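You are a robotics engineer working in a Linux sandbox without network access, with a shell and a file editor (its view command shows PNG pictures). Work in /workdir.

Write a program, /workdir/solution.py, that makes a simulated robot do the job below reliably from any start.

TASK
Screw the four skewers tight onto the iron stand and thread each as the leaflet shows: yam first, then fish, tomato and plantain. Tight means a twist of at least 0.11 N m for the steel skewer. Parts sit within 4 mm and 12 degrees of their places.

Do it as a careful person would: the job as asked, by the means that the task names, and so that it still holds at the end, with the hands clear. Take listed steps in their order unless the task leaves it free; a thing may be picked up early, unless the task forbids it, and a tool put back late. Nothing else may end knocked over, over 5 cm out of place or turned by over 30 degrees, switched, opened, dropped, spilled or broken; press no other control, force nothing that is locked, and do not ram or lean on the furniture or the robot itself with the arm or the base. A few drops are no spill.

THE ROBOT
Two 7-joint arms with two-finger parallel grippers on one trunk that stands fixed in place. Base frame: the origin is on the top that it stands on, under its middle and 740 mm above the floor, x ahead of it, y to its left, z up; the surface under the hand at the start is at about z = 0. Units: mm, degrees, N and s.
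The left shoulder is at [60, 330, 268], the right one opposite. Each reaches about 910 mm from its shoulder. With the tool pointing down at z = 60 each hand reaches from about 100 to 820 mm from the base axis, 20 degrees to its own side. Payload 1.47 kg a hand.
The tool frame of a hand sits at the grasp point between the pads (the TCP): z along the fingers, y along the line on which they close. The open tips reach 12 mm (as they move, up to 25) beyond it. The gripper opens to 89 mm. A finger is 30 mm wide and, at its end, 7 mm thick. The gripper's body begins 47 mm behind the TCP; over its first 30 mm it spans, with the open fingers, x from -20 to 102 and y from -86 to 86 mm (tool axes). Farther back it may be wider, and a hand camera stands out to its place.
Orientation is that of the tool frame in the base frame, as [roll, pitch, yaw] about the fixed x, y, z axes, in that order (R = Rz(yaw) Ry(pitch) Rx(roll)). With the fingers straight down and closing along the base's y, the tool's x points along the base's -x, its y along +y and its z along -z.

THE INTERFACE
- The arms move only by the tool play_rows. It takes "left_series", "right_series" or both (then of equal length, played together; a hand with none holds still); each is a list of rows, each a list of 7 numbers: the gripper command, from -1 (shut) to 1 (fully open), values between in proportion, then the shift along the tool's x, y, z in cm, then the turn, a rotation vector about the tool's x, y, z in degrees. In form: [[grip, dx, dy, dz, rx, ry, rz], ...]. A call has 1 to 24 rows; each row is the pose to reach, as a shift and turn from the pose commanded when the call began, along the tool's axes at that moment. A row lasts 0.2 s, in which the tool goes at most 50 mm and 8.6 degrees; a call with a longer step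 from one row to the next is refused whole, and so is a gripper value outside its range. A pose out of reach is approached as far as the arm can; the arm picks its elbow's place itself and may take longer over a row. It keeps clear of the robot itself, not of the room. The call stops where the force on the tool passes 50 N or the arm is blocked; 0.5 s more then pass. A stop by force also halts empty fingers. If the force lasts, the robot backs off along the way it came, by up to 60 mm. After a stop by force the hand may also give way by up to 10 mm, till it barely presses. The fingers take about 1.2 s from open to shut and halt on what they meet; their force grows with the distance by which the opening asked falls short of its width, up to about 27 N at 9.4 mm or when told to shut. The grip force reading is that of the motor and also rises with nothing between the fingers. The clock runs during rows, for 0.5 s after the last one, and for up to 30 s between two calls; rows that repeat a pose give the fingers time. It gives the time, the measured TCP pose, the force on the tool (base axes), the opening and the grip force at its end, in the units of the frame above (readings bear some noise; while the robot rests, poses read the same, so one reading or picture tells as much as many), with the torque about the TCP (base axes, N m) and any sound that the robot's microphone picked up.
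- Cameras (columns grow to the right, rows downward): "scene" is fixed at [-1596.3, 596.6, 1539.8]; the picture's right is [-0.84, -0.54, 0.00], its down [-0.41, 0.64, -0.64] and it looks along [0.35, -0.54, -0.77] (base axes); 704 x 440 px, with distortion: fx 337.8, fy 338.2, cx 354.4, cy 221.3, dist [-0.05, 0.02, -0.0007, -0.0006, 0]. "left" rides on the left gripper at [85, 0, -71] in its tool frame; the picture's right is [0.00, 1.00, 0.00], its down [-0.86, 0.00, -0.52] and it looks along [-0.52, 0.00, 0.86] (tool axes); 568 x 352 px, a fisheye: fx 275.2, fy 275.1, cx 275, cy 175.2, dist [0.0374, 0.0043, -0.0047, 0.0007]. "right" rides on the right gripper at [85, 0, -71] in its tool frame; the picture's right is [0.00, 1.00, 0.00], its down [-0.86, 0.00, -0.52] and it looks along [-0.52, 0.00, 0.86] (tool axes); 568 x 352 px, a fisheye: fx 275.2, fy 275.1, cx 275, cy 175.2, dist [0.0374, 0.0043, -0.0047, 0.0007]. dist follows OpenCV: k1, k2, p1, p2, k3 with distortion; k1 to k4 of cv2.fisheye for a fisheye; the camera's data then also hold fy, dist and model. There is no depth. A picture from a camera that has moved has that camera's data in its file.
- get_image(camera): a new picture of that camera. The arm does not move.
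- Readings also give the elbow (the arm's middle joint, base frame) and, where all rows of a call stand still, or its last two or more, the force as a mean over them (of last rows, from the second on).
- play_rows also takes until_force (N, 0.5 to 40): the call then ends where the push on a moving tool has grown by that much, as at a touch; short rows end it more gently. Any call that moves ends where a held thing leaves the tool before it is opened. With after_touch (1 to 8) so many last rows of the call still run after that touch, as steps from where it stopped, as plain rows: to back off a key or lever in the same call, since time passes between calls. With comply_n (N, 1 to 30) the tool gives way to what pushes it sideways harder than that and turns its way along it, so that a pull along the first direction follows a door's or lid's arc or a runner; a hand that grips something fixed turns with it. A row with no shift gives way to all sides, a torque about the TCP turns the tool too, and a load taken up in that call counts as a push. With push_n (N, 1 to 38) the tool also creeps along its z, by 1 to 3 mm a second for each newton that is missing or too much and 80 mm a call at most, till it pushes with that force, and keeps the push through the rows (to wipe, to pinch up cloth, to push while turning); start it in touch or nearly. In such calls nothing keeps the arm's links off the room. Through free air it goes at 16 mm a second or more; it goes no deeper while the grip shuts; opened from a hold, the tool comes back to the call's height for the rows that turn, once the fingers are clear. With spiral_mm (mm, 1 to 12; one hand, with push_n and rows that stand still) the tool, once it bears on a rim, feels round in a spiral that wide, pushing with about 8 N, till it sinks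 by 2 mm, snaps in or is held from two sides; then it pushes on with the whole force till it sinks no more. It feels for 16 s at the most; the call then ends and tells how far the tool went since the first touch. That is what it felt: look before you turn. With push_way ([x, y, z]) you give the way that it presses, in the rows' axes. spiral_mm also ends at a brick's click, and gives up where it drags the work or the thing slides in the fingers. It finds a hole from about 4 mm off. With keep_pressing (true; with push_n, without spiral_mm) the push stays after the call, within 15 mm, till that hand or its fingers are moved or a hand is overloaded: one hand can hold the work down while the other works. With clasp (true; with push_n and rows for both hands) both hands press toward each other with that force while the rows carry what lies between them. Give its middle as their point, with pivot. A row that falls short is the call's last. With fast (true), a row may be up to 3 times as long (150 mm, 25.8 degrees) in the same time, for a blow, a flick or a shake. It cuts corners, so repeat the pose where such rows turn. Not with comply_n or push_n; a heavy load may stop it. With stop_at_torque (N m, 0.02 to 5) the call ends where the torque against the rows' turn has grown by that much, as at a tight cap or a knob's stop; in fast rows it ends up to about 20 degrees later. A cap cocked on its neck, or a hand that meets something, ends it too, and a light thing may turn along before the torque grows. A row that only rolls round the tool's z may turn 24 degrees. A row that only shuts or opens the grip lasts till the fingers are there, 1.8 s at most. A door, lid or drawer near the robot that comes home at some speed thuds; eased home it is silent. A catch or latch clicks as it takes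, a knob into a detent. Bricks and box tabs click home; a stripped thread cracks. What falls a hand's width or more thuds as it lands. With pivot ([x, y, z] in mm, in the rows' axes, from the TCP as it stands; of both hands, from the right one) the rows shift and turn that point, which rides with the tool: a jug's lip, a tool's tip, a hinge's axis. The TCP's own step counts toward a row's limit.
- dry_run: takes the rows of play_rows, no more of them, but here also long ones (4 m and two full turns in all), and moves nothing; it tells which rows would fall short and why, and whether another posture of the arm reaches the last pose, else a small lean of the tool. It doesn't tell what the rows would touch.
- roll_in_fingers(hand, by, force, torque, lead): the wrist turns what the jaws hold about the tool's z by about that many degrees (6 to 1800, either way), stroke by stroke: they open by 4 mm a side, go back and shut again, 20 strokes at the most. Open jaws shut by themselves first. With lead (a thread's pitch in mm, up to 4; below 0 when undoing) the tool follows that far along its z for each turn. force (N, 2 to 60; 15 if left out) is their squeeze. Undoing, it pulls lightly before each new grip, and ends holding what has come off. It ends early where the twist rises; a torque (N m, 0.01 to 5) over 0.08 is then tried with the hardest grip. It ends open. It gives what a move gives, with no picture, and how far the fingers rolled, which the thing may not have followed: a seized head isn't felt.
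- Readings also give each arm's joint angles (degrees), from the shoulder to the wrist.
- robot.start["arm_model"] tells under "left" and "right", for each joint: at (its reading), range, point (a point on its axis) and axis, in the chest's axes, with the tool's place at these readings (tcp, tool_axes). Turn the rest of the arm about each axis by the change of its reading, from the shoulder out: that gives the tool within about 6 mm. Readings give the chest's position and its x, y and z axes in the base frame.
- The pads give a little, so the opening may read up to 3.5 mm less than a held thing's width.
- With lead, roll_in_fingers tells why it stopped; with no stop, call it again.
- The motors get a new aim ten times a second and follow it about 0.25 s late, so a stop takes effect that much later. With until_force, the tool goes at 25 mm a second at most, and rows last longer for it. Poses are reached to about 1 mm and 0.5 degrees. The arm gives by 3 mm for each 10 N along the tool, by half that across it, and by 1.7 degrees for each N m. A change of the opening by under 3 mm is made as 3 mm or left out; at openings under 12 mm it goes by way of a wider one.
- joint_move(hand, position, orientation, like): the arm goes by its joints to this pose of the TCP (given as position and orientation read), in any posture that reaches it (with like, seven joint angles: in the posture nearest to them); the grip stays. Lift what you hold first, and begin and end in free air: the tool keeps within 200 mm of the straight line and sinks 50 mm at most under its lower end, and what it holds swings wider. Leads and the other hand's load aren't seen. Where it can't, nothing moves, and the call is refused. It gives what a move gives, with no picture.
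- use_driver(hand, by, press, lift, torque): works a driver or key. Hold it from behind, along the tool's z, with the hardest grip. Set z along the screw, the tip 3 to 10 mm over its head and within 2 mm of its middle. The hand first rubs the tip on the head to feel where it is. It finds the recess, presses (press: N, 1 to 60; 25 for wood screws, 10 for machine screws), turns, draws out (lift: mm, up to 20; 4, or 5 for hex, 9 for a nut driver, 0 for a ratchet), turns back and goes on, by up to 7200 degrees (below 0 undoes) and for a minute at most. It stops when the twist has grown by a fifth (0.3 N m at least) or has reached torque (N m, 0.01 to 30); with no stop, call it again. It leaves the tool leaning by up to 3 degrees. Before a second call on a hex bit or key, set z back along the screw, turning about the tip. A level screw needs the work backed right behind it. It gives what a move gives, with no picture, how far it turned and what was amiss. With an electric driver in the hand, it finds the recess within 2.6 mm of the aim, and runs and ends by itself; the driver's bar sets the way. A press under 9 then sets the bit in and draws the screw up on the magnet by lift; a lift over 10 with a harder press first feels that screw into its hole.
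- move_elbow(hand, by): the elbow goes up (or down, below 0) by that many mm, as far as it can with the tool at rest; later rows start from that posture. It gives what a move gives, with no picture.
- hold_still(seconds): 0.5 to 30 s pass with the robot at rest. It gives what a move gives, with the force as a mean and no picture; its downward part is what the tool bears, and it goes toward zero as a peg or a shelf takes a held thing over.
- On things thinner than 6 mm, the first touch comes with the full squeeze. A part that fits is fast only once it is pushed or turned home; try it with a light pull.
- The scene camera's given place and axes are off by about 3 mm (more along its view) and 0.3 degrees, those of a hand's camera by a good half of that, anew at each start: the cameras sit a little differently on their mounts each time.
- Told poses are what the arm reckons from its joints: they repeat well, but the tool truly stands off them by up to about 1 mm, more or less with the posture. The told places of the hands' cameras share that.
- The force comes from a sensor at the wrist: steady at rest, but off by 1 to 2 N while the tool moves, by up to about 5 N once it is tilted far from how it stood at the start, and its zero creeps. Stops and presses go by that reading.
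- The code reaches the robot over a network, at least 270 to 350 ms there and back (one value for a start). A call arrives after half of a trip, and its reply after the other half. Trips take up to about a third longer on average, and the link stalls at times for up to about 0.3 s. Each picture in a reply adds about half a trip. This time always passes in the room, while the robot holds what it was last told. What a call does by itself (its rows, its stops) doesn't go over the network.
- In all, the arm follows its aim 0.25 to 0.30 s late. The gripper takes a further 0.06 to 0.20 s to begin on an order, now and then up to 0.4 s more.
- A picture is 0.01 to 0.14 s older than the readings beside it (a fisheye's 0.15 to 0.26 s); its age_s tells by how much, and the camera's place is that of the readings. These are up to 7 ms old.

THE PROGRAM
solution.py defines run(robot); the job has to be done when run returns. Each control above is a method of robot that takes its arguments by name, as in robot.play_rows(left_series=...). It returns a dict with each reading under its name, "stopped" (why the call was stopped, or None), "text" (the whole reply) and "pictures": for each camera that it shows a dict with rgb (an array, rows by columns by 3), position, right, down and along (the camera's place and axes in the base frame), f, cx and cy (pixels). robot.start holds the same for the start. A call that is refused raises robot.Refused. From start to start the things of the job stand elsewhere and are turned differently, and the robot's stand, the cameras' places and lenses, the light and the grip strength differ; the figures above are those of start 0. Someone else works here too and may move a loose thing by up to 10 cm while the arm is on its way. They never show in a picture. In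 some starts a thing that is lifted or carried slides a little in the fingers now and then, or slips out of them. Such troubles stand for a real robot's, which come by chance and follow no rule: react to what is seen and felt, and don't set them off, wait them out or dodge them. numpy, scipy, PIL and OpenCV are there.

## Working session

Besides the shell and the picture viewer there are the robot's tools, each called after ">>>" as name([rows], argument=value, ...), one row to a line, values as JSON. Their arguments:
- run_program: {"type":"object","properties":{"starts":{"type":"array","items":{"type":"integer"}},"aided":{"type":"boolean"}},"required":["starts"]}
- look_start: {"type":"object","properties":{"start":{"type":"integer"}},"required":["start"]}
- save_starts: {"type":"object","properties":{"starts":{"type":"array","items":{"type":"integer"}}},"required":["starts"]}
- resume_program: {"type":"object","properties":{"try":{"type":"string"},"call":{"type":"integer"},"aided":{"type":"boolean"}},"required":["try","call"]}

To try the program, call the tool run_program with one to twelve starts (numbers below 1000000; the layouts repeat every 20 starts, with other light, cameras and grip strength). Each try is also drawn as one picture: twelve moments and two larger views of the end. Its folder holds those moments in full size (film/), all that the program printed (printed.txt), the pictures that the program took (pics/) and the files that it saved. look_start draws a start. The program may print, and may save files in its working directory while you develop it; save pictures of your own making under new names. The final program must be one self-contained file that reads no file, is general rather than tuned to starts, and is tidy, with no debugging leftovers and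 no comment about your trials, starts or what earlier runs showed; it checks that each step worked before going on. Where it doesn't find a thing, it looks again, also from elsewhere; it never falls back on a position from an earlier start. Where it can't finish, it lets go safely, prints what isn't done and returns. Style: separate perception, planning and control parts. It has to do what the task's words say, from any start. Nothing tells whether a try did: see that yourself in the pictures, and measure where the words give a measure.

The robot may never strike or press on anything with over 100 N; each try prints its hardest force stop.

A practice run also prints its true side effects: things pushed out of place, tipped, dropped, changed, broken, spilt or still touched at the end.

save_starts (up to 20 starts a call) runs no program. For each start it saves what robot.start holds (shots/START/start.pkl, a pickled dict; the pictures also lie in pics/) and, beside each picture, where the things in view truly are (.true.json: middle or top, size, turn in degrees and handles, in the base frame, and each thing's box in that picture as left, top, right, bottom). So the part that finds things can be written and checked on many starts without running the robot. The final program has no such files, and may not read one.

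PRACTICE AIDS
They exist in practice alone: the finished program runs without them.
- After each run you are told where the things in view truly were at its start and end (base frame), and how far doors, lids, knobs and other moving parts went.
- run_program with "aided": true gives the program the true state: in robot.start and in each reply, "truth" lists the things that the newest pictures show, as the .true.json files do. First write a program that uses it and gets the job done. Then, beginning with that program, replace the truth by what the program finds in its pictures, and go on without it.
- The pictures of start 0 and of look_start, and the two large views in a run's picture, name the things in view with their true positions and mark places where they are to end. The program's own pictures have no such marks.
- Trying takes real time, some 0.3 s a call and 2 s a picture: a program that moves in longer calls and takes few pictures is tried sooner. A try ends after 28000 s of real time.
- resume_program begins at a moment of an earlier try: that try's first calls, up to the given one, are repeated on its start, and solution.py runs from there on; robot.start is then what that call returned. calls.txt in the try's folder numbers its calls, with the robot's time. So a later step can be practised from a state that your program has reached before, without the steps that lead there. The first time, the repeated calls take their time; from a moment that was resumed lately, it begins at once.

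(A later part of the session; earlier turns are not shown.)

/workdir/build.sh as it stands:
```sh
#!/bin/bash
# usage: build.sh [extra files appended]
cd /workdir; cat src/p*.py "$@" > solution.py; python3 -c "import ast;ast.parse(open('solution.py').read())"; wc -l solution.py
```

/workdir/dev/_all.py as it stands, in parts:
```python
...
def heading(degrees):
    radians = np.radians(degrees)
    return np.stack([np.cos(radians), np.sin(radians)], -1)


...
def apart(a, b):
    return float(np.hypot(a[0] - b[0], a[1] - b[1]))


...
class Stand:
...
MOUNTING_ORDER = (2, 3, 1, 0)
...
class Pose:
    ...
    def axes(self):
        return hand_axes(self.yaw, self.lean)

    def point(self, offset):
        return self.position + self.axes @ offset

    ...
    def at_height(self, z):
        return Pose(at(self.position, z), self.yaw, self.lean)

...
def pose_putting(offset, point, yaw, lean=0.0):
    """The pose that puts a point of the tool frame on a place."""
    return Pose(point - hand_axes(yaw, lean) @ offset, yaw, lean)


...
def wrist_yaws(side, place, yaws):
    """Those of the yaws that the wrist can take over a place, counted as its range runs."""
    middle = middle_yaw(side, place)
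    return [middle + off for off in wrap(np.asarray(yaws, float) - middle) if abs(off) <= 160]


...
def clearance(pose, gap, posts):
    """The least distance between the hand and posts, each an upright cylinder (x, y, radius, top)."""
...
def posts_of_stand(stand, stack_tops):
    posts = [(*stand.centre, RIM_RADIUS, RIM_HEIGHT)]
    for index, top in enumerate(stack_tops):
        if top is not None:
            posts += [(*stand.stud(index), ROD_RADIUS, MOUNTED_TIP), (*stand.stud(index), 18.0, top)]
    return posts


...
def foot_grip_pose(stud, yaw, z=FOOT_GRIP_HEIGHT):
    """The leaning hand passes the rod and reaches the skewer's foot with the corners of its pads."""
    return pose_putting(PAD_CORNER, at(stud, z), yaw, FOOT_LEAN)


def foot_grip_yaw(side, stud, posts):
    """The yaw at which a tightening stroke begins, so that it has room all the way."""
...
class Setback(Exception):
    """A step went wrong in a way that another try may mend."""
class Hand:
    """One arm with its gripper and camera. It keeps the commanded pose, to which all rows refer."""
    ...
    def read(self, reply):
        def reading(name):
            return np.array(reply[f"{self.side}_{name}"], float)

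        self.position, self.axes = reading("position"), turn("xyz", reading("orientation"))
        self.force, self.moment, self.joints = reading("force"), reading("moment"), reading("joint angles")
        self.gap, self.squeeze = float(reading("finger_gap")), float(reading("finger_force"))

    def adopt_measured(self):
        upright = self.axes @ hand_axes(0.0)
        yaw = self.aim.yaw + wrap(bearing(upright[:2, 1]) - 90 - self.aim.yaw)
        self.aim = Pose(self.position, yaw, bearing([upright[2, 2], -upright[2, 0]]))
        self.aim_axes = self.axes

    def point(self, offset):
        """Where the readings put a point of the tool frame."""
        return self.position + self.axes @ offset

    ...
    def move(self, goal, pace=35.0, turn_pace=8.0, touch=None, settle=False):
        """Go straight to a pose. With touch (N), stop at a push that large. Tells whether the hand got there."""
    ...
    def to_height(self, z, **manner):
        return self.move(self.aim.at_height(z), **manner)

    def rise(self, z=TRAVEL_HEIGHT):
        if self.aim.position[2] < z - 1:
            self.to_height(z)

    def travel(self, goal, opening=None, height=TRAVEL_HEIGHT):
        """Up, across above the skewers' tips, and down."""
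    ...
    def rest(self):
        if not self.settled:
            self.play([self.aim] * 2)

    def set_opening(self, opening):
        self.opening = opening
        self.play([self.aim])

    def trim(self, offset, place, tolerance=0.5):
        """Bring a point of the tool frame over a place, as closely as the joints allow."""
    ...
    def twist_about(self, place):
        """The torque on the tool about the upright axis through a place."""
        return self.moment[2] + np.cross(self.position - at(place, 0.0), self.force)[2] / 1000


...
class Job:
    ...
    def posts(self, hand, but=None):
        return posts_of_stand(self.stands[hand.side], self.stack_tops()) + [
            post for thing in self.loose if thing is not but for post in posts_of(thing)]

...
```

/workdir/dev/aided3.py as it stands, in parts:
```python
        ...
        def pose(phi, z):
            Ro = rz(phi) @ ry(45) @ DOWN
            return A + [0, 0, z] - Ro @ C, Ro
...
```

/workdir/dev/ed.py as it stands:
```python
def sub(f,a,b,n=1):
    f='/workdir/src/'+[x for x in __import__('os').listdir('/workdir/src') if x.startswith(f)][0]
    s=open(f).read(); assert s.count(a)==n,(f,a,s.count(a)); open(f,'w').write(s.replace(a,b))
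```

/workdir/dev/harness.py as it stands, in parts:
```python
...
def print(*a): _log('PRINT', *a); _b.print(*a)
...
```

>>> resume_program(try="021_start456", call=48)

```text
start 456: the program crashed; ended at 98 s after 9 calls; force stops 0; side effects: roast skewer3 is still touched; picture: runs/022_start456/film.png
truly, at the start (base frame, mm): iron skewer stand middle [304.0, -191.0, 13.0], turned -82.0 degrees; yam chunk middle [259.0, 152.0, 15.0], turned -90.0 degrees; fish chunk middle [248.0, -362.0, 15.0], turned -90.0 degrees; cherry tomato middle [248.0, -428.0, 17.0], turned -90.0 degrees; plantain chunk middle [323.0, 152.0, 14.0], turned -90.0 degrees; yam chunk middle [259.0, 94.0, 15.0], turned -90.0 degrees; fish chunk middle [306.0, -362.0, 15.0], turned -90.0 degrees; cherry tomato middle [306.0, -428.0, 17.0], turned -90.0 degrees; plantain chunk middle [323.0, 94.0, 14.0], turned -90.0 degrees; yam chunk middle [259.0, 36.0, 15.0], turned -90.0 degrees; fish chunk middle [364.0, -362.0, 15.0], turned -90.0 degrees; cherry tomato middle [364.0, -428.0, 17.0], turned -90.0 degrees; plantain chunk middle [323.0, 36.0, 14.0], turned -90.0 degrees; yam chunk middle [259.0, -22.0, 15.0], turned -90.0 degrees; fish chunk middle [422.0, -362.0, 15.0], turned -90.0 degrees; cherry tomato middle [422.0, -428.0, 17.0], turned -90.0 degrees
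truly, at the end (base frame, mm): iron skewer stand middle [304.0, -191.0, 13.0], turned -82.0 degrees; yam chunk middle [259.0, 152.0, 15.0], turned -90.0 degrees; fish chunk middle [248.0, -362.0, 15.0], turned -90.0 degrees; cherry tomato middle [248.0, -428.0, 17.0], turned -90.0 degrees; plantain chunk middle [323.0, 152.0, 14.0], turned -90.0 degrees; yam chunk middle [259.0, 94.0, 15.0], turned -90.0 degrees; fish chunk middle [306.0, -362.0, 15.0], turned -90.0 degrees; cherry tomato middle [306.0, -428.0, 17.0], turned -90.0 degrees; plantain chunk middle [323.0, 94.0, 14.0], turned -90.0 degrees; yam chunk middle [259.0, 36.0, 15.0], turned -90.0 degrees; fish chunk middle [364.0, -362.0, 15.0], turned -90.0 degrees; cherry tomato middle [364.0, -428.0, 17.0], turned -90.0 degrees; yam chunk middle [259.0, -22.0, 15.0], turned -90.0 degrees; fish chunk middle [422.0, -362.0, 15.0], turned -90.0 degrees; cherry tomato middle [422.0, -428.0, 17.0], turned -90.0 degrees; steel skewer middle [271.0, -235.0, 97.0], turned -90.0 degrees
start 86.2 [269.3, -235.8, 113.9] [180.0, 0.0, -89.9] [-0.2, 0.3, 0.5] [0.0, -0.02, 0.0] 4.8 stopped in row 3 (left hand): the force on the tool changed by as much as was asked; the commanded pose now lies on the row's line, as far along as the tool got []
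up 87.6 [269.2, -235.8, 116.2] [179.9, 0.0, -89.9] [-0.1, -0.1, -0.4] [0.04, 0.0, -0.01] 4.8 None []
up 89.0 [269.5, -235.9, 117.5] [179.9, 0.0, -89.9] [0.0, 0.0, -0.4] [0.01, 0.0, 0.0] 4.8 None []
up 90.5 [269.2, -235.3, 120.3] [180.0, 0.0, -89.9] [-0.1, 0.0, -0.5] [0.01, -0.01, -0.01] 4.8 None []
up 92.0 [269.3, -235.5, 121.9] [180.0, 0.0, -89.9] [0.0, -0.1, -0.5] [0.03, 0.01, -0.01] 4.8 None []
up 93.5 [269.2, -235.4, 123.7] [179.9, 0.0, -89.9] [0.1, -0.1, -0.5] [0.01, 0.02, -0.01] 4.8 None []
up 94.9 [269.1, -236.3, 125.8] [180.0, 0.0, -89.9] [0.0, -0.1, -0.6] [0.02, 0.02, 0.01] 4.8 None []
up 96.3 [269.0, -236.1, 127.6] [180.0, 0.0, -89.9] [0.0, -0.1, -0.6] [0.01, 0.0, 0.0] 4.8 None []
up 97.8 [269.1, -236.0, 130.1] [180.0, 0.0, -89.9] [0.0, -0.1, -0.5] [0.01, 0.01, -0.01] 4.8 None []
Traceback (most recent call last):
  File "solution.py", line 9, in run
    show('pic', robot.get_image(camera='left'))
    ~~~~^^^^^^^^^^^^^^^^^^^^^^^^^^^^^^^^^^^^^^^
  File "solution.py", line 4, in show
    print(tag, r['t'], r['left_position'], r['left_orientation'], r['left_force'], r['left_moment'], r['left_finger_gap'], r.get('stopped'), [(t['centre'],t['tilt']) for t in st])
               ~^^^^^
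KeyError: 't'
```

```bash
cd /workdir && cat > solution.py <<'E'
import numpy as np
def show(tag, r):
    print(tag, r['t'], r['left_position'], r['left_orientation'], r['left_force'], r['left_moment'], r['left_finger_gap'], r.get('stopped'), r['text'].split('\n')[-2:])
def run(robot):
    show('start', robot.start)
    show('up', robot.play_rows(left_series=[[-1,0,0,-1.35,0,0,0]]))
    show('rest', robot.play_rows(left_series=[[-1,0,0,0,0,0,0]]*2))
E
```

```text
(no output)
```

>>> resume_program(try="021_start456", call=49)

```text
start 456: the program ran to its end; ended at 90 s after 2 calls; force stops 0; side effects: roast skewer3 is still touched; picture: runs/023_start456/film.png
truly, at the start (base frame, mm): iron skewer stand middle [304.0, -191.0, 13.0], turned -82.0 degrees; yam chunk middle [259.0, 152.0, 15.0], turned -90.0 degrees; fish chunk middle [248.0, -362.0, 15.0], turned -90.0 degrees; cherry tomato middle [248.0, -428.0, 17.0], turned -90.0 degrees; plantain chunk middle [323.0, 152.0, 14.0], turned -90.0 degrees; yam chunk middle [259.0, 94.0, 15.0], turned -90.0 degrees; fish chunk middle [306.0, -362.0, 15.0], turned -90.0 degrees; cherry tomato middle [306.0, -428.0, 17.0], turned -90.0 degrees; plantain chunk middle [323.0, 94.0, 14.0], turned -90.0 degrees; yam chunk middle [259.0, 36.0, 15.0], turned -90.0 degrees; fish chunk middle [364.0, -362.0, 15.0], turned -90.0 degrees; cherry tomato middle [364.0, -428.0, 17.0], turned -90.0 degrees; plantain chunk middle [323.0, 36.0, 14.0], turned -90.0 degrees; yam chunk middle [259.0, -22.0, 15.0], turned -90.0 degrees; fish chunk middle [422.0, -362.0, 15.0], turned -90.0 degrees; cherry tomato middle [422.0, -428.0, 17.0], turned -90.0 degrees
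truly, at the end (base frame, mm): iron skewer stand middle [303.0, -190.0, 13.0], turned -82.0 degrees; yam chunk middle [259.0, 152.0, 15.0], turned -90.0 degrees; fish chunk middle [248.0, -362.0, 15.0], turned -90.0 degrees; cherry tomato middle [248.0, -428.0, 17.0], turned -90.0 degrees; plantain chunk middle [323.0, 152.0, 14.0], turned -90.0 degrees; yam chunk middle [259.0, 94.0, 15.0], turned -90.0 degrees; fish chunk middle [306.0, -362.0, 15.0], turned -90.0 degrees; cherry tomato middle [306.0, -428.0, 17.0], turned -90.0 degrees; plantain chunk middle [323.0, 94.0, 14.0], turned -90.0 degrees; yam chunk middle [259.0, 36.0, 15.0], turned -90.0 degrees; fish chunk middle [364.0, -362.0, 15.0], turned -90.0 degrees; cherry tomato middle [364.0, -428.0, 17.0], turned -90.0 degrees; yam chunk middle [259.0, -22.0, 15.0], turned -90.0 degrees; fish chunk middle [422.0, -362.0, 15.0], turned -90.0 degrees; cherry tomato middle [422.0, -428.0, 17.0], turned -90.0 degrees; plantain chunk middle [323.0, -22.0, 14.0], turned -90.0 degrees
start 87.2 [270.7, -238.6, 132.9] [-179.9, -0.6, -90.0] [-0.4, -0.3, 1.2] [0.03, -0.05, 0.0] 4.8 None ['chest position: [0.0, 0.0, 268.0]', 'chest axes: [[1.0, 0.0, 0.0001], [0.0, 1.0, 0.0], [-0.0001, 0.0, 1.0]]']
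up 88.5 [269.6, -236.0, 141.4] [180.0, -0.1, -89.9] [0.0, 0.0, -0.3] [-0.01, 0.01, 0.0] 4.8 None ['chest position: [0.0, 0.0, 268.0]', 'chest axes: [[1.0, 0.0, 0.0], [0.0, 1.0, 0.0], [0.0, 0.0, 1.0]]']
rest 89.7 [269.6, -235.9, 141.1] [180.0, 0.0, -89.9] [0.0, 0.0, -0.6] [0.01, 0.0, 0.0] 4.8 None ['chest position: [0.0, 0.0, 268.0]', 'chest axes: [[1.0, 0.0, 0.0], [0.0, 1.0, 0.0], [0.0, 0.0, 1.0]]']
```

```bash
cd /workdir && cat > dev/t8.py <<'E'
import glob,re,sys
for f in sorted(glob.glob('/workdir/runs/'+sys.argv[1]+'/log.txt')):
    out='';
    for l in open(f):
        if 'turn_foot' in l: out+=('*' if '(20.00)' in l else '')+l.split('-> ')[1].split()[0]+' '
        if ' tighten ' in l: out+='| '
    print(f[-11:-8],out)
E
python3 dev/t8.py '02[1]_*'; python3 dev/t8.py '019_*'; grep -h TEXT runs/021_*/log.txt runs/019_start42[0135-9]/log.txt | cut -c1-150 | head; grep -h "feel_down" runs/021_*/log.txt runs/019_*/log.txt | sed 's/.*-> \([0-9.]*\).*/\1/' | sort -n | tr '\n' ' '
```

```text
442 *0.17 0.24 | *0.08 0.24 | *0.19 0.29 | *0.08 0.26 | 
444 *0.08 0.17 | *0.21 0.15 0.15 0.21 | *0.15 0.18 | *0.11 0.18 | 
446 *0.10 0.17 | *0.11 0.12 0.12 0.15 | *0.07 0.15 0.21 | *0.00 0.11 0.14 0.13 0.14 0.17 | 
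448 *0.13 0.25 | *0.13 0.20 | *0.07 0.21 | *0.18 0.15 | 
450 *0.05 0.21 | *0.10 0.14 0.23 | *0.08 0.19 | *0.13 0.16 | 
453 *0.04 0.18 | *0.10 0.12 0.18 | *0.06 0.16 | *0.13 0.12 0.19 | 
454 *0.15 0.28 | *0.18 0.15 | *0.21 0.27 | *0.15 0.15 | 
455 *0.10 0.22 | *0.07 0.22 | *0.12 0.27 | *0.10 0.23 | 
456 *0.08 0.21 | *0.10 0.19 | *0.10 0.20 | *0.08 0.16 | 
457 *0.02 0.13 0.10 0.11 0.14 0.07 0.14 | *0.09 0.12 0.18 | *0.09 0.12 0.12 0.20 | *0.07 0.19 | 
458 *0.14 0.27 | *0.13 0.21 | *0.09 0.19 | *0.11 0.18 | 
459 *0.05 0.17 | *0.20 0.16 | *0.09 0.21 | *0.13 0.10 0.14 0.15 0.14 0.12 0.16 | 
420 *0.08 0.25 | *0.05 0.18 | *0.04 0.19 | *-0.06 0.21 | 
421 *0.07 0.25 | *0.19 0.21 | *0.13 0.19 | *0.16 0.17 | 
422 *0.07 0.19 | *0.14 0.14 0.19 | *0.06 0.16 | *-0.04 0.10 0.17 | 
423 *0.16 0.21 | *0.12 0.17 | *0.11 0.20 | *0.14 0.18 | 
425 *0.21 0.27 | *0.10 0.28 | *0.10 0.26 | *0.18 0.29 | 
427 *0.08 0.16 | *0.14 0.18 | *0.01 0.14 0.15 | *0.15 0.26 | 
429 *0.09 0.18 | *0.09 0.21 | *0.09 0.27 | *0.14 0.23 | 
430 *0.09 0.14 0.24 | *0.14 0.14 0.26 | *0.07 0.21 | 
431 *0.08 0.22 | *0.08 0.22 | *0.05 0.18 | *0.14 0.31 | 
432 *0.10 0.22 | *0.15 0.17 | *0.10 0.17 | *0.20 0.13 0.17 | 
   5.5 #2 TEXT right hand out of reach, approached as far as the arm can: row 1
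 193.0 #96 TEXT left hand out of reach, approached as far as the arm can: row 1
  58.7 #31 TEXT left hand out of reach, approached as far as the arm can: row 1
1061.4 #590 TEXT right hand out of reach, approached as far as the arm can: row 1
   4.8 #2 TEXT right hand out of reach, approached as far as the arm can: row 1
  64.5 #33 TEXT right hand out of reach, approached as far as the arm can: row 1
 233.6 #124 TEXT left hand out of reach, approached as far as the arm can: row 1
 515.9 #275 TEXT left hand out of reach, approached as far as the arm can: row 1
   5.2 #2 TEXT right hand out of reach, approached as far as the arm can: row 1
  61.6 #32 TEXT left hand out of reach, approached as far as the arm can: row 1
18.50 18.60 18.70 18.70 18.70 18.80 18.80 18.80 18.80 18.80 18.80 18.80 18.80 18.80 18.80 18.80 18.90 18.90 18.90 18.90 18.90 18.90 18.90 18.90 18.90 19.00 19.00 19.00 19.00 19.00 19.00 19.00 19.00 19.00 19.00 19.01 19.10 19.10 19.10 19.10 19.10 19.10 19.10 19.10 19.10 19.10 19.10 19.10 19.10 19.10 19.10 19.10 19.10 19.20 19.20 19.20 19.20 19.20 19.20 19.20 19.20 19.20 19.20 19.20 19.20 19.20 19.20 19.30 19.30 19.30 19.30 19.30 19.30 19.30 19.30 19.30 19.30 19.30 19.30 19.40 19.40 19.40 19.40 19.50 19.50 19.60 21.10 21.60 21.70 23.60 23.60 23.70 24.10 24.30 24.30 24.30 24.30 24.30 24.40 24.40 24.40 24.50 24.60 25.60 25.70 25.80 25.80 25.80 25.90 25.90 25.90 25.90 26.10 26.10 26.20 26.30 29.00 31.10 
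```

```bash
cd /workdir && grep -n "spin_down\|turn_foot\|tighten\|sight_stand\|calibrate" runs/021_start457/log.txt | head -13 | cut -c1-220; grep -n "turn_foot" runs/021_start455/log.txt | head -2 | cut -c1-220
```

```text
1:  27.4 #15 calibrate (right, [ 349.9 -184.4]) -> None [ 348.9 -186.6] 4.00 err [-0.1  0.4] 0.0 mount [-0.5 -1.1 -2.1  0.  -0.1 -0. ]
2:  53.8 #29 calibrate (left, [ 349.9 -184.4]) -> None [ 349.4 -186. ] 4.00 err [0.4 1. ] 0.0 mount [-1.1 -1.2  1.2 -0.  -0.  -0. ]
10: 148.8 #73 spin_down (left, 2, 6) -> None pos [ 312.4 -228.   106. ] F [-0.6 -0.8 -0.1] gap 15.9 sq 0.2 q [ 68  35  -4  89   3  56 -26]
11: 164.8 #81 turn_foot (left, [ 313.3 -227.5], (20.00)) -> 0.02 pos [ 315.  -221.3   47.4] F [-0.6 -0.3 -0.1] gap 35.6 sq 0.0 q [  43   34   17  112   76   26 -123]
12: 176.2 #89 turn_foot (left, [ 313.3 -227.5], (4.00, 4.00, 4.00)) -> 0.13 pos [ 314.9 -220.1   47.2] F [-0.3 -0.3 -0.4] gap 35.9 sq 0.1 q [  43   33   21  114   86   19 -126]
13: 188.0 #97 turn_foot (left, [ 313.3 -227.5], (4.00, 4.00, 4.00)) -> 0.10 pos [ 315.2 -220.6   47.2] F [-0.6 -0.4 -0.2] gap 35.9 sq 0.2 q [  42   34   22  114   86   18 -126]
14: 197.7 #104 turn_foot (left, [ 313.3 -227.5], (4.00, 4.00, 4.00)) -> 0.11 pos [ 314.5 -220.4   46.9] F [-0.6 -0.4 -0.1] gap 36.5 sq 0.1 q [  41   34   23  114   86   18 -126]
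15: 207.3 #111 turn_foot (left, [ 313.3 -227.5], (4.00, 4.00, 4.00)) -> 0.14 pos [ 314.7 -220.1   46.2] F [-0.7 -0.5 -0.3] gap 36.5 sq 0.0 q [  38   34   26  114   85   16 -126]
16: 216.9 #118 turn_foot (left, [ 313.3 -227.5], (4.00, 4.00, 4.00)) -> 0.07 pos [ 314.8 -220.1   46.7] F [-0.8 -0.4 -0.1] gap 36.5 sq 0.1 q [  35   35   29  114   84   15 -126]
17: 226.5 #125 turn_foot (left, [ 313.3 -227.5], (4.00, 4.00, 4.00)) -> 0.14 pos [ 314.5 -220.4   46.6] F [-0.6  0.  -0.3] gap 36.5 sq 0.1 q [  33   36   32  114   82   14 -125]
18: 231.9 #128 tighten (left, 2) -> 0.14 
19: 238.9 #132 sight_stand (left) -> None [ 349.2 -185.6] 3.75 err [1.2 1.4] -0.2
24: 332.8 #176 spin_down (left, 3, 6) -> None pos [ 391.3 -221.5  106.7] F [-0.3  0.1  0.6] gap 15.9 sq 0.1 q [ 54  41   6  79  -5  61 -28]
11: 168.4 #85 turn_foot (left, [ 290.9 -238.9], (20.00)) -> 0.10 pos [ 292.4 -232.    46.8] F [-0.1 -0.9 -0.5] gap 35.9 sq 0.1 q [ 11  51  55 120  17   3 -82]
12: 178.3 #92 turn_foot (left, [ 290.9 -238.9], (4.00, 4.00, 4.00)) -> 0.22 pos [ 292.5 -231.4   47. ] F [-0.1 -0.7 -0.3] gap 35.9 sq 0.0 q [ 12  50  55 123  19  -6 -77]
```

```bash
cd /workdir && cat > dev/x_common.py <<'E'


def bare_hand(robot, side, yaw_hint=90.0):
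    h = Hand.__new__(Hand); h.robot, h.side = robot, side
    h.read(robot.start); h.opening = h.gap; h.aim = Pose(h.position, yaw_hint); h.settled = True; h.adopt_measured()
    return h
np.set_printoptions(suppress=True, precision=2, linewidth=200)
E
cat > dev/x1.py <<'E'
def run(robot):
    h = bare_hand(robot, 'left'); h.opening = 36.0
    stud = np.array([313.3, -227.5])
    def sk():
        r = robot.get_image(camera='left')
        return [(t['name'][:6], t['yaw']) for t in r.get('truth', []) if 'skewer' in t['name'] and apart(t['centre'], stud) < 70]
    for name, z, dx, steps in (('usual', 18.5, 0, [2] * 8), ('usual', 18.5, 0, [4] * 4), ('deeper', 18.5, 5, [4] * 4), ('usual', 18.5, 0, [4] * 4)):
        yaw = 90
        place = stud - dx * heading(yaw)
        h.move(foot_grip_pose(place, yaw, z), pace=5); h.trim(PAD_CORNER, place, 0.8)
        corner = h.aim.axes.T @ (at(stud, z) + (h.aim.position - h.position) - h.aim.position)
        print(name, 'open', h.force, h.moment, '%.3f' % h.twist_about(stud), sk())
        h.set_opening(0.0)
        print('   shut', h.force, h.moment, '%.3f' % h.twist_about(stud), h.gap, h.squeeze)
        for s in steps:
            h.move(pose_putting(corner, h.aim.point(corner), h.aim.yaw - s, FOOT_LEAN), turn_pace=2.5)
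            print('   yaw %.0f' % h.aim.yaw, h.force, h.moment, '%.3f' % h.twist_about(stud), h.gap, h.squeeze)
        h.rest(); print('   rest', h.force, h.moment, '%.3f' % h.twist_about(stud))
        h.set_opening(36.0)
        print('   open', h.force, h.moment, '%.3f' % h.twist_about(stud), sk())
E
./build.sh dev/x_common.py dev/x1.py
```

```text
1398 solution.py
```

>>> resume_program(try="021_start457", call=81, aided=true)

```text
start 457: the program ran to its end; ended at 226 s after 50 calls; force stops 0; side effects: none; picture: runs/024_start457/film.png
truly, at the start (base frame, mm): iron skewer stand middle [349.0, -187.0, 13.0], turned 4.0 degrees; yam chunk middle [251.0, 153.0, 15.0], turned -88.0 degrees; fish chunk middle [243.0, -364.0, 15.0], turned -90.0 degrees; cherry tomato middle [243.0, -430.0, 17.0], turned -90.0 degrees; plantain chunk middle [315.0, 155.0, 14.0], turned -88.0 degrees; yam chunk middle [253.0, 95.0, 15.0], turned -88.0 degrees; fish chunk middle [301.0, -364.0, 15.0], turned -90.0 degrees; cherry tomato middle [301.0, -430.0, 17.0], turned -90.0 degrees; plantain chunk middle [317.0, 97.0, 14.0], turned -88.0 degrees; yam chunk middle [256.0, 37.0, 15.0], turned -88.0 degrees; fish chunk middle [359.0, -364.0, 15.0], turned -90.0 degrees; cherry tomato middle [359.0, -430.0, 17.0], turned -90.0 degrees; plantain chunk middle [329.0, 39.0, 14.0], turned -33.0 degrees; yam chunk middle [258.0, -21.0, 15.0], turned -88.0 degrees; fish chunk middle [417.0, -363.0, 15.0], turned -90.0 degrees; cherry tomato middle [417.0, -429.0, 17.0], turned -90.0 degrees
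truly, at the end (base frame, mm): iron skewer stand middle [348.0, -187.0, 13.0], turned 4.0 degrees; yam chunk middle [251.0, 153.0, 15.0], turned -88.0 degrees; fish chunk middle [243.0, -364.0, 15.0], turned -90.0 degrees; cherry tomato middle [243.0, -430.0, 17.0], turned -90.0 degrees; yam chunk middle [253.0, 95.0, 15.0], turned -88.0 degrees; fish chunk middle [301.0, -364.0, 15.0], turned -90.0 degrees; cherry tomato middle [301.0, -430.0, 17.0], turned -90.0 degrees; plantain chunk middle [317.0, 98.0, 14.0], turned -88.0 degrees; yam chunk middle [255.0, 37.0, 15.0], turned -88.0 degrees; fish chunk middle [359.0, -364.0, 15.0], turned -90.0 degrees; cherry tomato middle [359.0, -430.0, 17.0], turned -90.0 degrees; plantain chunk middle [328.0, 39.0, 14.0], turned -33.0 degrees; yam chunk middle [258.0, -21.0, 15.0], turned -88.0 degrees; fish chunk middle [417.0, -363.0, 15.0], turned -90.0 degrees; cherry tomato middle [417.0, -429.0, 17.0], turned -90.0 degrees; plantain chunk middle [322.0, -18.0, 14.0], turned -88.0 degrees
usual open [-0.5 -0.5  0. ] [ 0.13 -0.07  0.04] 0.044 [('iron s', 4.0)]
   shut [-1.3 -0.4  0. ] [ 0.12 -0.04  0.02] 0.030 21.9 22.2
   yaw 88 [-1.4 -0.4  0.3] [ 0.12 -0.04  0.09] 0.101 21.9 22.1
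   yaw 86 [-1.1 -0.7  0.2] [ 0.15 -0.05  0.15] 0.158 21.9 21.5
   yaw 84 [-0.6 -0.9 -0.1] [ 0.14 -0.01  0.12] 0.124 21.9 22.1
   yaw 82 [-0.8 -1.  -0.1] [ 0.12 -0.05  0.13] 0.135 21.9 21.8
   yaw 80 [-2.4 -0.8  0.2] [ 0.09 -0.04  0.11] 0.126 21.9 22.0
   yaw 78 [-1.8 -0.1  0.5] [ 0.12 -0.05  0.08] 0.093 21.9 21.5
   yaw 76 [-2.   2.3  0.8] [ 0.1  -0.09  0.07] 0.089 21.9 21.8
   yaw 74 [-1.5  1.6  0.7] [ 0.16 -0.07  0.  ] 0.013 21.6 22.3
   rest [-2.   1.7  0.5] [ 0.14 -0.09  0.04] 0.057
   open [-0.6 -0.6  0. ] [ 0.12 -0.09  0.03] 0.033 [('iron s', 4.0)]
usual open [-0.5 -0.2 -0.4] [ 0.07 -0.07  0.04] 0.043 [('iron s', 4.0)]
   shut [-2.2  0.1  0.1] [ 0.09 -0.02  0.  ] 0.015 21.6 22.4
   yaw 86 [-1.7 -0.7  0.1] [ 0.09 -0.02  0.17] 0.181 21.9 22.3
   yaw 82 [-3.5 -1.   0.2] [ 0.08 -0.11  0.16] 0.180 21.9 21.5
   yaw 78 [-2.5 -3.7  0.1] [0.06 0.03 0.13] 0.141 21.9 21.6
   yaw 74 [-2.1 -3.1  0. ] [ 0.09 -0.07  0.07] 0.079 21.9 22.1
   rest [-2.1 -3.   0. ] [ 0.07 -0.07  0.08] 0.089
   open [-0.6 -0.3 -0.3] [ 0.06 -0.08  0.06] 0.063 [('iron s', 4.0)]
deeper open [-0.5 -0.2 -0.1] [ 0.1  -0.06  0.03] 0.031 [('iron s', 4.0)]
   shut [-3.1 -0.1  0.5] [ 0.14 -0.04  0.03] 0.036 21.6 21.4
   yaw 86 [-3.1 -0.4 -0.2] [ 0.1  -0.08  0.23] 0.236 21.6 21.7
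   yaw 82 [-3.7  0.5  0.7] [0.16 0.01 0.16] 0.166 21.6 21.8
   yaw 78 [-3.6 -1.4  0.1] [0.11 0.04 0.12] 0.126 21.6 22.2
   yaw 74 [-3.6 -0.8 -0.2] [ 0.08 -0.03  0.13] 0.136 21.6 21.8
   rest [-3.8 -0.6  0. ] [ 0.05 -0.02  0.1 ] 0.106
   open [-0.6 -0.3  0. ] [ 0.08 -0.09  0.04] 0.041 [('iron s', 4.0)]
usual open [-0.3 -0.2 -0.3] [ 0.07 -0.04  0.01] 0.012 [('iron s', 4.0)]
   shut [-3.1 -0.5  0.2] [ 0.11 -0.02  0.03] 0.051 21.6 22.0
   yaw 86 [-3.1 -0.8  0.1] [ 0.11 -0.02  0.26] 0.280 21.6 22.3
   yaw 82 [-4.1 -1.7  0. ] [ 0.07 -0.03  0.19] 0.214 21.6 21.8
   yaw 78 [-4.2 -1.6 -0.1] [ 0.07 -0.02  0.2 ] 0.222 21.9 21.9
   yaw 74 [-3.4 -3.3 -0.1] [ 0.03 -0.03  0.22] 0.235 21.9 22.5
   rest [-3.3 -3.  -0.2] [ 0.   -0.02  0.16] 0.175
   open [-0.5 -0.3  0. ] [ 0.1  -0.09  0.04] 0.043 [('iron s', 4.0)]
```

```bash
cd /workdir && grep -h "TEXT" runs/019_start422/log.txt | grep -v "out of reach" | head -5; cat > dev/t9.py <<'E'
from rv import *
for sy in (-10,-5,0,5,10):
    st=Stand(np.array([306.,-188.]),sy); tops=[None]*4; out=[]
    for i in MOUNTING_ORDER:
        tops[i]=32; stud=st.stud(i)
        others=[p for p in posts_of_stand(st,tops)[1:] if apart(p,stud)>5]
        out.append(' '.join('%2.0f'%clearance(foot_grip_pose(stud,y),36.,others) for y in range(40,141,10)))
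    print('%3d'%sy,' | '.join(out[1:]))
E
cd dev; python3 t9.py
```

```text
 669.8 #353 TEXT heard: thud
 690.9 #367 TEXT heard: thud
-10 25 25 26 21 10  5  2  0  0  0  0 | 26 30 35 38 42 38 35 30 26 25 25 | 25 25 26 21 10  5  2  0  0  0  0
 -5 25 24 25 27 16  6  4  0  0  0  0 | 25 28 32 37 40 40 37 32 28 25 24 | 25 24 25 27 16  6  4  0  0  0  0
  0 26 25 25 26 21 10  5  2  0  0  0 | 25 26 30 35 38 42 38 35 30 26 25 | 25 25 25 26 21 10  5  2  0  0  0
  5 28 25 24 25 27 16  6  4  0  0  0 | 24 25 28 32 37 40 40 37 32 28 25 | 24 25 24 25 27 16  6  4  0  0  0
 10 30 26 25 25 26 21 10  5  2  0  0 | 25 25 26 30 35 38 42 38 35 30 26 | 25 25 25 25 26 21 10  5  2  0  0
```

```bash
cd /workdir/dev && python3 - <<'E'
from ed import sub
sub('p0','True, 28.0)','True, 28.2)'); sub('p0','True, 26.5)','True, 26.7)')
sub('p0','TRAY_FLOOR = 4.0\n','TRAY_FLOOR, TRAY_MARGIN = 4.0, 30.0\n')
sub('p5','''        return self.squeeze > 1.0 and self.gap > self.opening + 0.6 and self.gap > 2.5
''','''        return self.squeeze > 0.9 and self.gap > max(self.opening, 2.5)

    def is_off_aim(self):
        twist = np.degrees(Rotation.from_matrix(self.aim_axes.T @ self.axes).magnitude())
        return np.linalg.norm(self.position - self.aim.position) > 6 or twist > 4
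''')
sub('p5','''        twist = np.degrees(Rotation.from_matrix(self.aim_axes.T @ self.axes).magnitude())
        if stop or "out of reach" in reply["text"] or np.linalg.norm(self.position - last.position) > 6 or twist > 4:
            self.adopt_measured()
            raise Setback(f"the {self.side} hand {stop or 'fell short of its pose'}")
        return True
''','''        if stop or "out of reach" in reply["text"]:
            self.adopt_measured()
            raise Setback(f"the {self.side} hand {stop or 'fell short of its pose'}")
        if self.is_off_aim():
            self.rest()
            if self.is_off_aim():
                self.adopt_measured()
                raise Setback(f"the {self.side} hand stands off its pose")
        return True
''')
sub('p6','''        hand.rise(STUD_TOP + 11 + foot[2])
''','''        hand.rise(STUD_TOP + 11 + foot[2], pace=3)
''')
sub('p5','''    def rise(self, z=TRAVEL_HEIGHT):
        if self.aim.position[2] < z - 1:
            self.to_height(z)
''','''    def rise(self, z=TRAVEL_HEIGHT, **manner):
        if self.aim.position[2] < z - 1:
            self.to_height(z, **manner)
''')
sub('p6','if hand.squeeze > 2.5:','if hand.squeeze > 3.0:')
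# tightening
sub('p4','45.0, 36.0, 18.5, 20.0','45.0, 36.0, 18.5, 28.0')
sub('p4','''        return min(room, 12.0) - abs(yaw - USUAL_YAW[side]) / 20

    return max(USUAL_YAW[side] + np.arange(-40.0, 41.0, 5.0), key=merit)
''','''        return min(room, 12.0) - abs(yaw - FOOT_YAW) / 20

    return max(FOOT_YAW + np.arange(-30.0, 51.0, 5.0), key=merit)
''')
sub('p4','def foot_grip_yaw(side, stud, posts):','def foot_grip_yaw(stud, posts):')
sub('p4','FOOT_LEAN, FOOT_OPENING, FOOT_GRIP_HEIGHT, FOOT_STROKE = 45.0, 36.0, 18.5, 28.0','FOOT_LEAN, FOOT_YAW, FOOT_STROKE = 45.0, 80.0, 28.0\nFOOT_OPENING, FOOT_GRIP_HEIGHT = 36.0, 18.5\nROD_OPENING, ROD_GRIP_HEIGHT = 28.0, 91.0')
sub('p6','ROD_OPENING, ROD_GRIP_HEIGHT = 28.0, 91.0\n','')
sub('p6','foot_grip_yaw(hand.side, stud, others)','foot_grip_yaw(stud, others)')
sub('p6','TIGHT, SURELY_TIGHT = 0.11, 0.15','TIGHT, SURELY_TIGHT = 0.11, 0.18')
sub('p6','''            for grip in range(7):
                if not hand.move(foot_grip_pose(stud, yaw), pace=5, touch=None if grip else 6.0):
                    raise Setback("the hand met something on its way to the skewer's foot")
                hand.trim(PAD_CORNER, stud, 0.8)
                loose = max(twists, default=0.0) < 0.06 and grip != 1
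                twists.append''','''            for grip in range(8):
                loose = max(twists, default=0.0) < 0.06 and grip != 1
                # The pads bite better at some angles on the knurled foot, so each grip starts at another.
                start = foot_grip_pose(stud, yaw if loose else yaw - 8 * (-grip % 3))
                if not hand.move(start, pace=5, touch=None if grip else 6.0):
                    raise Setback("the hand met something on its way to the skewer's foot")
                hand.trim(PAD_CORNER, stud, 0.8)
                twists.append''')
# rod grip yaw
sub('p4','''def foot_grip_pose(''','''def rod_grip_pose(side, skewer, posts):
    """The upright hand round a loose skewer's rod, turned so that it has room."""
    def merit(pose):
        return min(clearance(pose, ROD_OPENING, posts), 8.0) - abs(pose.yaw - USUAL_YAW[side]) / 30

    yaws = wrist_yaws(side, skewer.place, np.arange(0, 360, 15))
    return max((Pose(at(skewer.place, skewer.floor + ROD_GRIP_HEIGHT), yaw) for yaw in yaws), key=merit)


def foot_grip_pose(''')
sub('p6','''            hand.travel(Pose(at(skewer.place, 175.0), USUAL_YAW[hand.side]), opening=ROD_OPENING)
''','''            pose = rod_grip_pose(hand.side, skewer, self.posts(hand, but=skewer))
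            hand.travel(pose.at_height(175.0), opening=ROD_OPENING)
''')
E
grep -h "END cpu" ../runs/021*/log.txt | tr '\n' ' '
```

```text
1135.8 #610 END cpu 11 1171.5 #659 END cpu 12 1232.9 #699 END cpu 14 1266.3 #699 END cpu 12 1172.8 #660 END cpu 14 1269.7 #692 END cpu 15 1251.7 #677 END cpu 13 1174.3 #653 END cpu 12 1210.3 #688 END cpu 12 1244.1 #699 END cpu 11 1202.6 #660 END cpu 12 1234.0 #683 END cpu 13 
```

```bash
cd /workdir && ls && cat build.sh && wc -l src/*.py && cat src/p0_head.py src/p1_view.py
```

```text
build.sh
dev
pics
runs
shots
solution.py
src
start0
#!/bin/bash
# usage: build.sh [extra files appended]
cd /workdir; cat src/p*.py "$@" > solution.py; python3 -c "import ast;ast.parse(open('solution.py').read())"; wc -l solution.py
   98 src/p0_head.py
  148 src/p1_view.py
  105 src/p2_stand.py
  158 src/p3_parts.py
  171 src/p4_plan.py
  160 src/p5_hand.py
  552 src/p6_job.py
 1392 total
"""Screws four skewers onto the iron stand and threads yam, fish, tomato and plantain on each.

Units are mm, degrees, N and N m; places are in the robot's base frame unless said otherwise.
"""
from contextlib import suppress
from dataclasses import dataclass, field, replace
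from functools import lru_cache

import cv2
import numpy as np
from scipy import ndimage, optimize
from scipy.spatial.transform import Rotation

# ======================================================================================
# The things of the job
# ======================================================================================

TRAY_FLOOR, TRAY_MARGIN = 4.0, 30.0

RIM_RADIUS, RIM_HEIGHT = 92.0, 18.0
STUD_CIRCLE, STUD_TOP, BOSS_TOP = 55.0, 26.0, 16.0

SKEWER_LENGTH, ROD_RADIUS = 124.0, 2.5
FOOT_RADIUS, FOOT_HEIGHT = 11.0, 16.0
HOLE_RADIUS = 3.75
MOUNTED_TIP = BOSS_TOP + SKEWER_LENGTH


@dataclass(frozen=True)
class Food:
    name: str
    width: float
    height: float
    square: bool
    gentle_opening: float


YAM = Food("yam", 31.0, 22.0, True, 28.2)
FISH = Food("fish", 29.0, 21.0, True, 26.7)
TOMATO = Food("tomato", 29.0, 25.0, False, 26.3)
PLANTAIN = Food("plantain", 33.0, 20.0, False, 30.0)
LAYERS = (YAM, FISH, TOMATO, PLANTAIN)

# ======================================================================================
# Geometry
# ======================================================================================

UP = np.array([0.0, 0.0, 1.0])
NUDGES = np.array([(0, 0), (1, 0), (-1, 0), (0, 1), (0, -1), (1, 1), (-1, -1), (1, -1), (-1, 1),
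                   (2, 0), (-2, 0), (0, 2), (0, -2)], float)


def turn(axis, degrees):
    return Rotation.from_euler(axis, degrees, degrees=True).as_matrix()


def hand_axes(yaw, lean=0.0):
    """Tool axes with the fingers down. A positive lean lifts the camera's side of the hand."""
    return turn("z", yaw) @ turn("y", lean) @ np.diag([-1.0, 1.0, -1.0])


def at(xy, z):
    return np.array([xy[0], xy[1], z], float)


def heading(degrees):
    radians = np.radians(degrees)
    return np.stack([np.cos(radians), np.sin(radians)], -1)


def bearing(vector):
    return float(np.degrees(np.arctan2(vector[1], vector[0])))


def wrap(degrees, period=360.0):
    return (degrees + period / 2) % period - period / 2


def apart(a, b):
    return float(np.hypot(a[0] - b[0], a[1] - b[1]))


def lifted(xy, z):
    """Points of any shape (..., 2) put at the height z."""
    xy = np.asarray(xy, float)
    return np.concatenate([xy, np.broadcast_to(z, xy.shape[:-1])[..., None]], -1)


def hand_boxes(gap):
    """The hand as boxes (low corner, high corner) in its tool frame; the first four are the fingers."""
    inner, outer, knuckle = gap / 2, gap / 2 + 12, 57 + gap / 3
    boxes = [((-15, inner, -22), (15, outer, 25)), ((-15, -outer, -22), (15, -inner, 25)),
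             ((-19, inner, -60), (19, knuckle, -22)), ((-19, -knuckle, -60), (19, -inner, -22)),
             ((-20, -52, -130), (33, 52, -47)), ((-55, -30, -118), (-20, 30, -82)),
             ((33, -25, -98), (112, 25, -62))]
    return np.array(boxes, float)


# ======================================================================================
# Perception
# ======================================================================================


def camera_axes(picture):
    return Rotation.from_matrix(np.array([picture[key] for key in ("right", "down", "along")], float)).as_matrix()


@dataclass
class Mount:
    """Where a camera rides on its hand: told place and axes in the tool frame, and their error (shift, turn)."""
    place: np.ndarray
    axes: np.ndarray
    error: np.ndarray = field(default_factory=lambda: np.zeros(6))


class View:
    """One picture of a hand's fisheye camera, tied to the pose and the opening of the hand at rest."""

    def __init__(self, picture, tcp, gap, mount):
        rgb = np.asarray(picture["rgb"], np.float32)
        self.grey = rgb.mean(2)
        self.logs = np.log(cv2.GaussianBlur(rgb, (0, 0), 0.7) + 6)
        self.red = np.ascontiguousarray(self.logs[..., 0])
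        self.focal = np.array([picture["f"], picture["fy"]], float)
        self.middle = np.array([picture["cx"], picture["cy"]], float)
        self.lens = np.array(picture["dist"], float)
        self.tcp, self.mount = np.array(tcp, float), mount
        self.tool_axes = camera_axes(picture).T @ mount.axes
        self.correct(mount.error)
        self.clear = self._clear_of_hand(gap)

    def correct(self, error):
        self.place = self.from_tool(self.mount.place + error[:3])
        self.axes = Rotation.from_rotvec(error[3:], degrees=True).as_matrix() @ self.mount.axes @ self.tool_axes.T

    def _bend(self, angle):
        return angle * (1 + angle ** 2 * np.polyval(self.lens[::-1], angle ** 2))

    def pixels(self, points):
        local = (points - self.place) @ self.axes.T
        radius = np.hypot(local[..., 0], local[..., 1]) + 1e-9
        scale = self._bend(np.minimum(np.arctan2(radius, local[..., 2]), 1.5)) / radius
        return local[..., :2] * scale[..., None] * self.focal + self.middle

    def rays(self, pixels):
        flat = (pixels - self.middle) / self.focal
        bent = np.hypot(flat[..., 0], flat[..., 1]) + 1e-9
        angle = bent
        for _ in range(8):
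            angle = angle - (self._bend(angle) - bent) / 1.05
        return np.concatenate([flat * (np.sin(angle) / bent)[..., None], np.cos(angle)[..., None]], -1) @ self.axes

    def on_level(self, pixels, z):
        """Where the rays of these pixels cross the height z."""
        rays = self.rays(pixels)
        return self.place[:2] + rays[..., :2] * ((z - self.place[2]) / rays[..., 2])[..., None]

    def from_tool(self, points):
        return self.tcp + points @ self.tool_axes.T

    def to_tool(self, points):
        return (points - self.tcp) @ self.tool_axes

    def _clear_of_hand(self, gap):
        clear = np.ones(self.grey.shape, np.uint8)
        for low, high in hand_boxes(gap)[:5]:
            grid = np.stack(np.meshgrid(*np.linspace(low, high, 5).T), -1).reshape(-1, 3)
            outline = cv2.convexHull(self.pixels(self.from_tool(grid)).astype(np.int32))
            cv2.fillConvexPoly(clear, outline, 0)
        rows, columns = np.indices(clear.shape)
        clear[np.hypot(columns - self.middle[0], rows - self.middle[1]) > 1.05 * self.focal[0]] = 0
        return cv2.erode(clear, np.ones((5, 5), np.uint8), borderValue=0).astype(np.float32)

    def sample(self, points, image):
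        """The picture's values at these points, and whether each is in sight."""
        pixels = self.pixels(points).astype(np.float32)
        shape = pixels.shape[:-1]
        pixels = pixels.reshape(-1, shape[-1], 2)
        values = cv2.remap(image, pixels, None, cv2.INTER_LINEAR, borderMode=cv2.BORDER_REPLICATE)
        seen = cv2.remap(self.clear, pixels, None, cv2.INTER_NEAREST) > 0.5
        return values.reshape(shape + image.shape[2:]), seen.reshape(shape)

    def level_map(self, centre, reach, z, step, image):
        """The picture laid flat on the height z round a centre: places, values, in sight."""
        offsets = np.arange(-round(reach / step), round(reach / step) + 1) * step
        places = np.stack(np.meshgrid(centre[0] + offsets, centre[1] + offsets, indexing="ij"), -1)
        return (places, *self.sample(lifted(places, z), image))


def peak_offset(values, index):
    """The sub-sample shift of a peak, from the parabola through it and its neighbours."""
    if not 0 < index < len(values) - 1:
        return 0.0
    before, top, after = values[index - 1:index + 2]
    return float(np.clip(0.5 * (after - before) / max(2 * top - before - after, 1e-9), -0.5, 0.5))


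def ring_votes(view, image, near, reach, z, radii, soft, step):
    """For each place on a level, how much of a ring round it is lighter at the first radius than at the second."""
    places, values, seen = view.level_map(near, reach + max(radii), z, step, image)
    directions = heading(np.arange(0, 360, 15 if max(radii) < 30 else 6))
    votes = np.zeros(seen.shape)
    for direction in directions:
        first, second = (tuple(-np.round(direction * radius / step).astype(int)) for radius in radii)
        contrast = np.roll(values, first, (0, 1)) - np.roll(values, second, (0, 1))
        votes += np.clip(contrast / soft, -1, 1) * (np.roll(seen, first, (0, 1)) & np.roll(seen, second, (0, 1)))
    votes[np.abs(places - near[:2]).max(-1) > reach] = -len(directions)
    return places, votes / len(directions)


def peaks(places, votes, least, window):
    """The places of the local maxima of at least this many votes, the best first."""
    votes = ndimage.gaussian_filter(votes, 0.6)
    top = (votes >= least) & (votes == ndimage.maximum_filter(votes, window))
    return places[top][np.argsort(-votes[top])]


def edge_step(view, image, outlines, normals, z, width=1.2):
    """Values just inside outlines (..., n, 2) less those just outside; zero where out of sight."""
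    inner, inner_seen = view.sample(lifted(outlines - width * normals, z), image)
    outer, outer_seen = view.sample(lifted(outlines + width * normals, z), image)
    seen = inner_seen & outer_seen
    return (inner - outer) * (seen if image.ndim == 2 else seen[..., None])


def climb(score, start, steps):
    """The best place, and its score, of a function that takes many places (n, d) at once; by ever finer grids."""
    best, steps = np.array(start, float), np.array(steps, float)
    grid = np.stack(np.meshgrid(*[np.arange(-3, 4)] * len(best)), -1).reshape(-1, len(best))
    for scale in (1.0, 0.33, 0.11):
        trials = best + grid * steps * scale
        scores = score(trials)
        best = trials[np.argmax(scores)]
    return best, float(scores.max())


def fit_disc(view, image, near, z, radius, soft):
    """The centre of a disc that is lighter than its surround, and how much of its outline shows (0 to 1)."""
    normals = heading(np.arange(0, 360, 7.5))

    def score(centres):
        return np.tanh(edge_step(view, image, centres[:, None] + radius * normals, normals, z) / soft).mean(1)

    return climb(score, near[:2], [0.9, 0.9])
```

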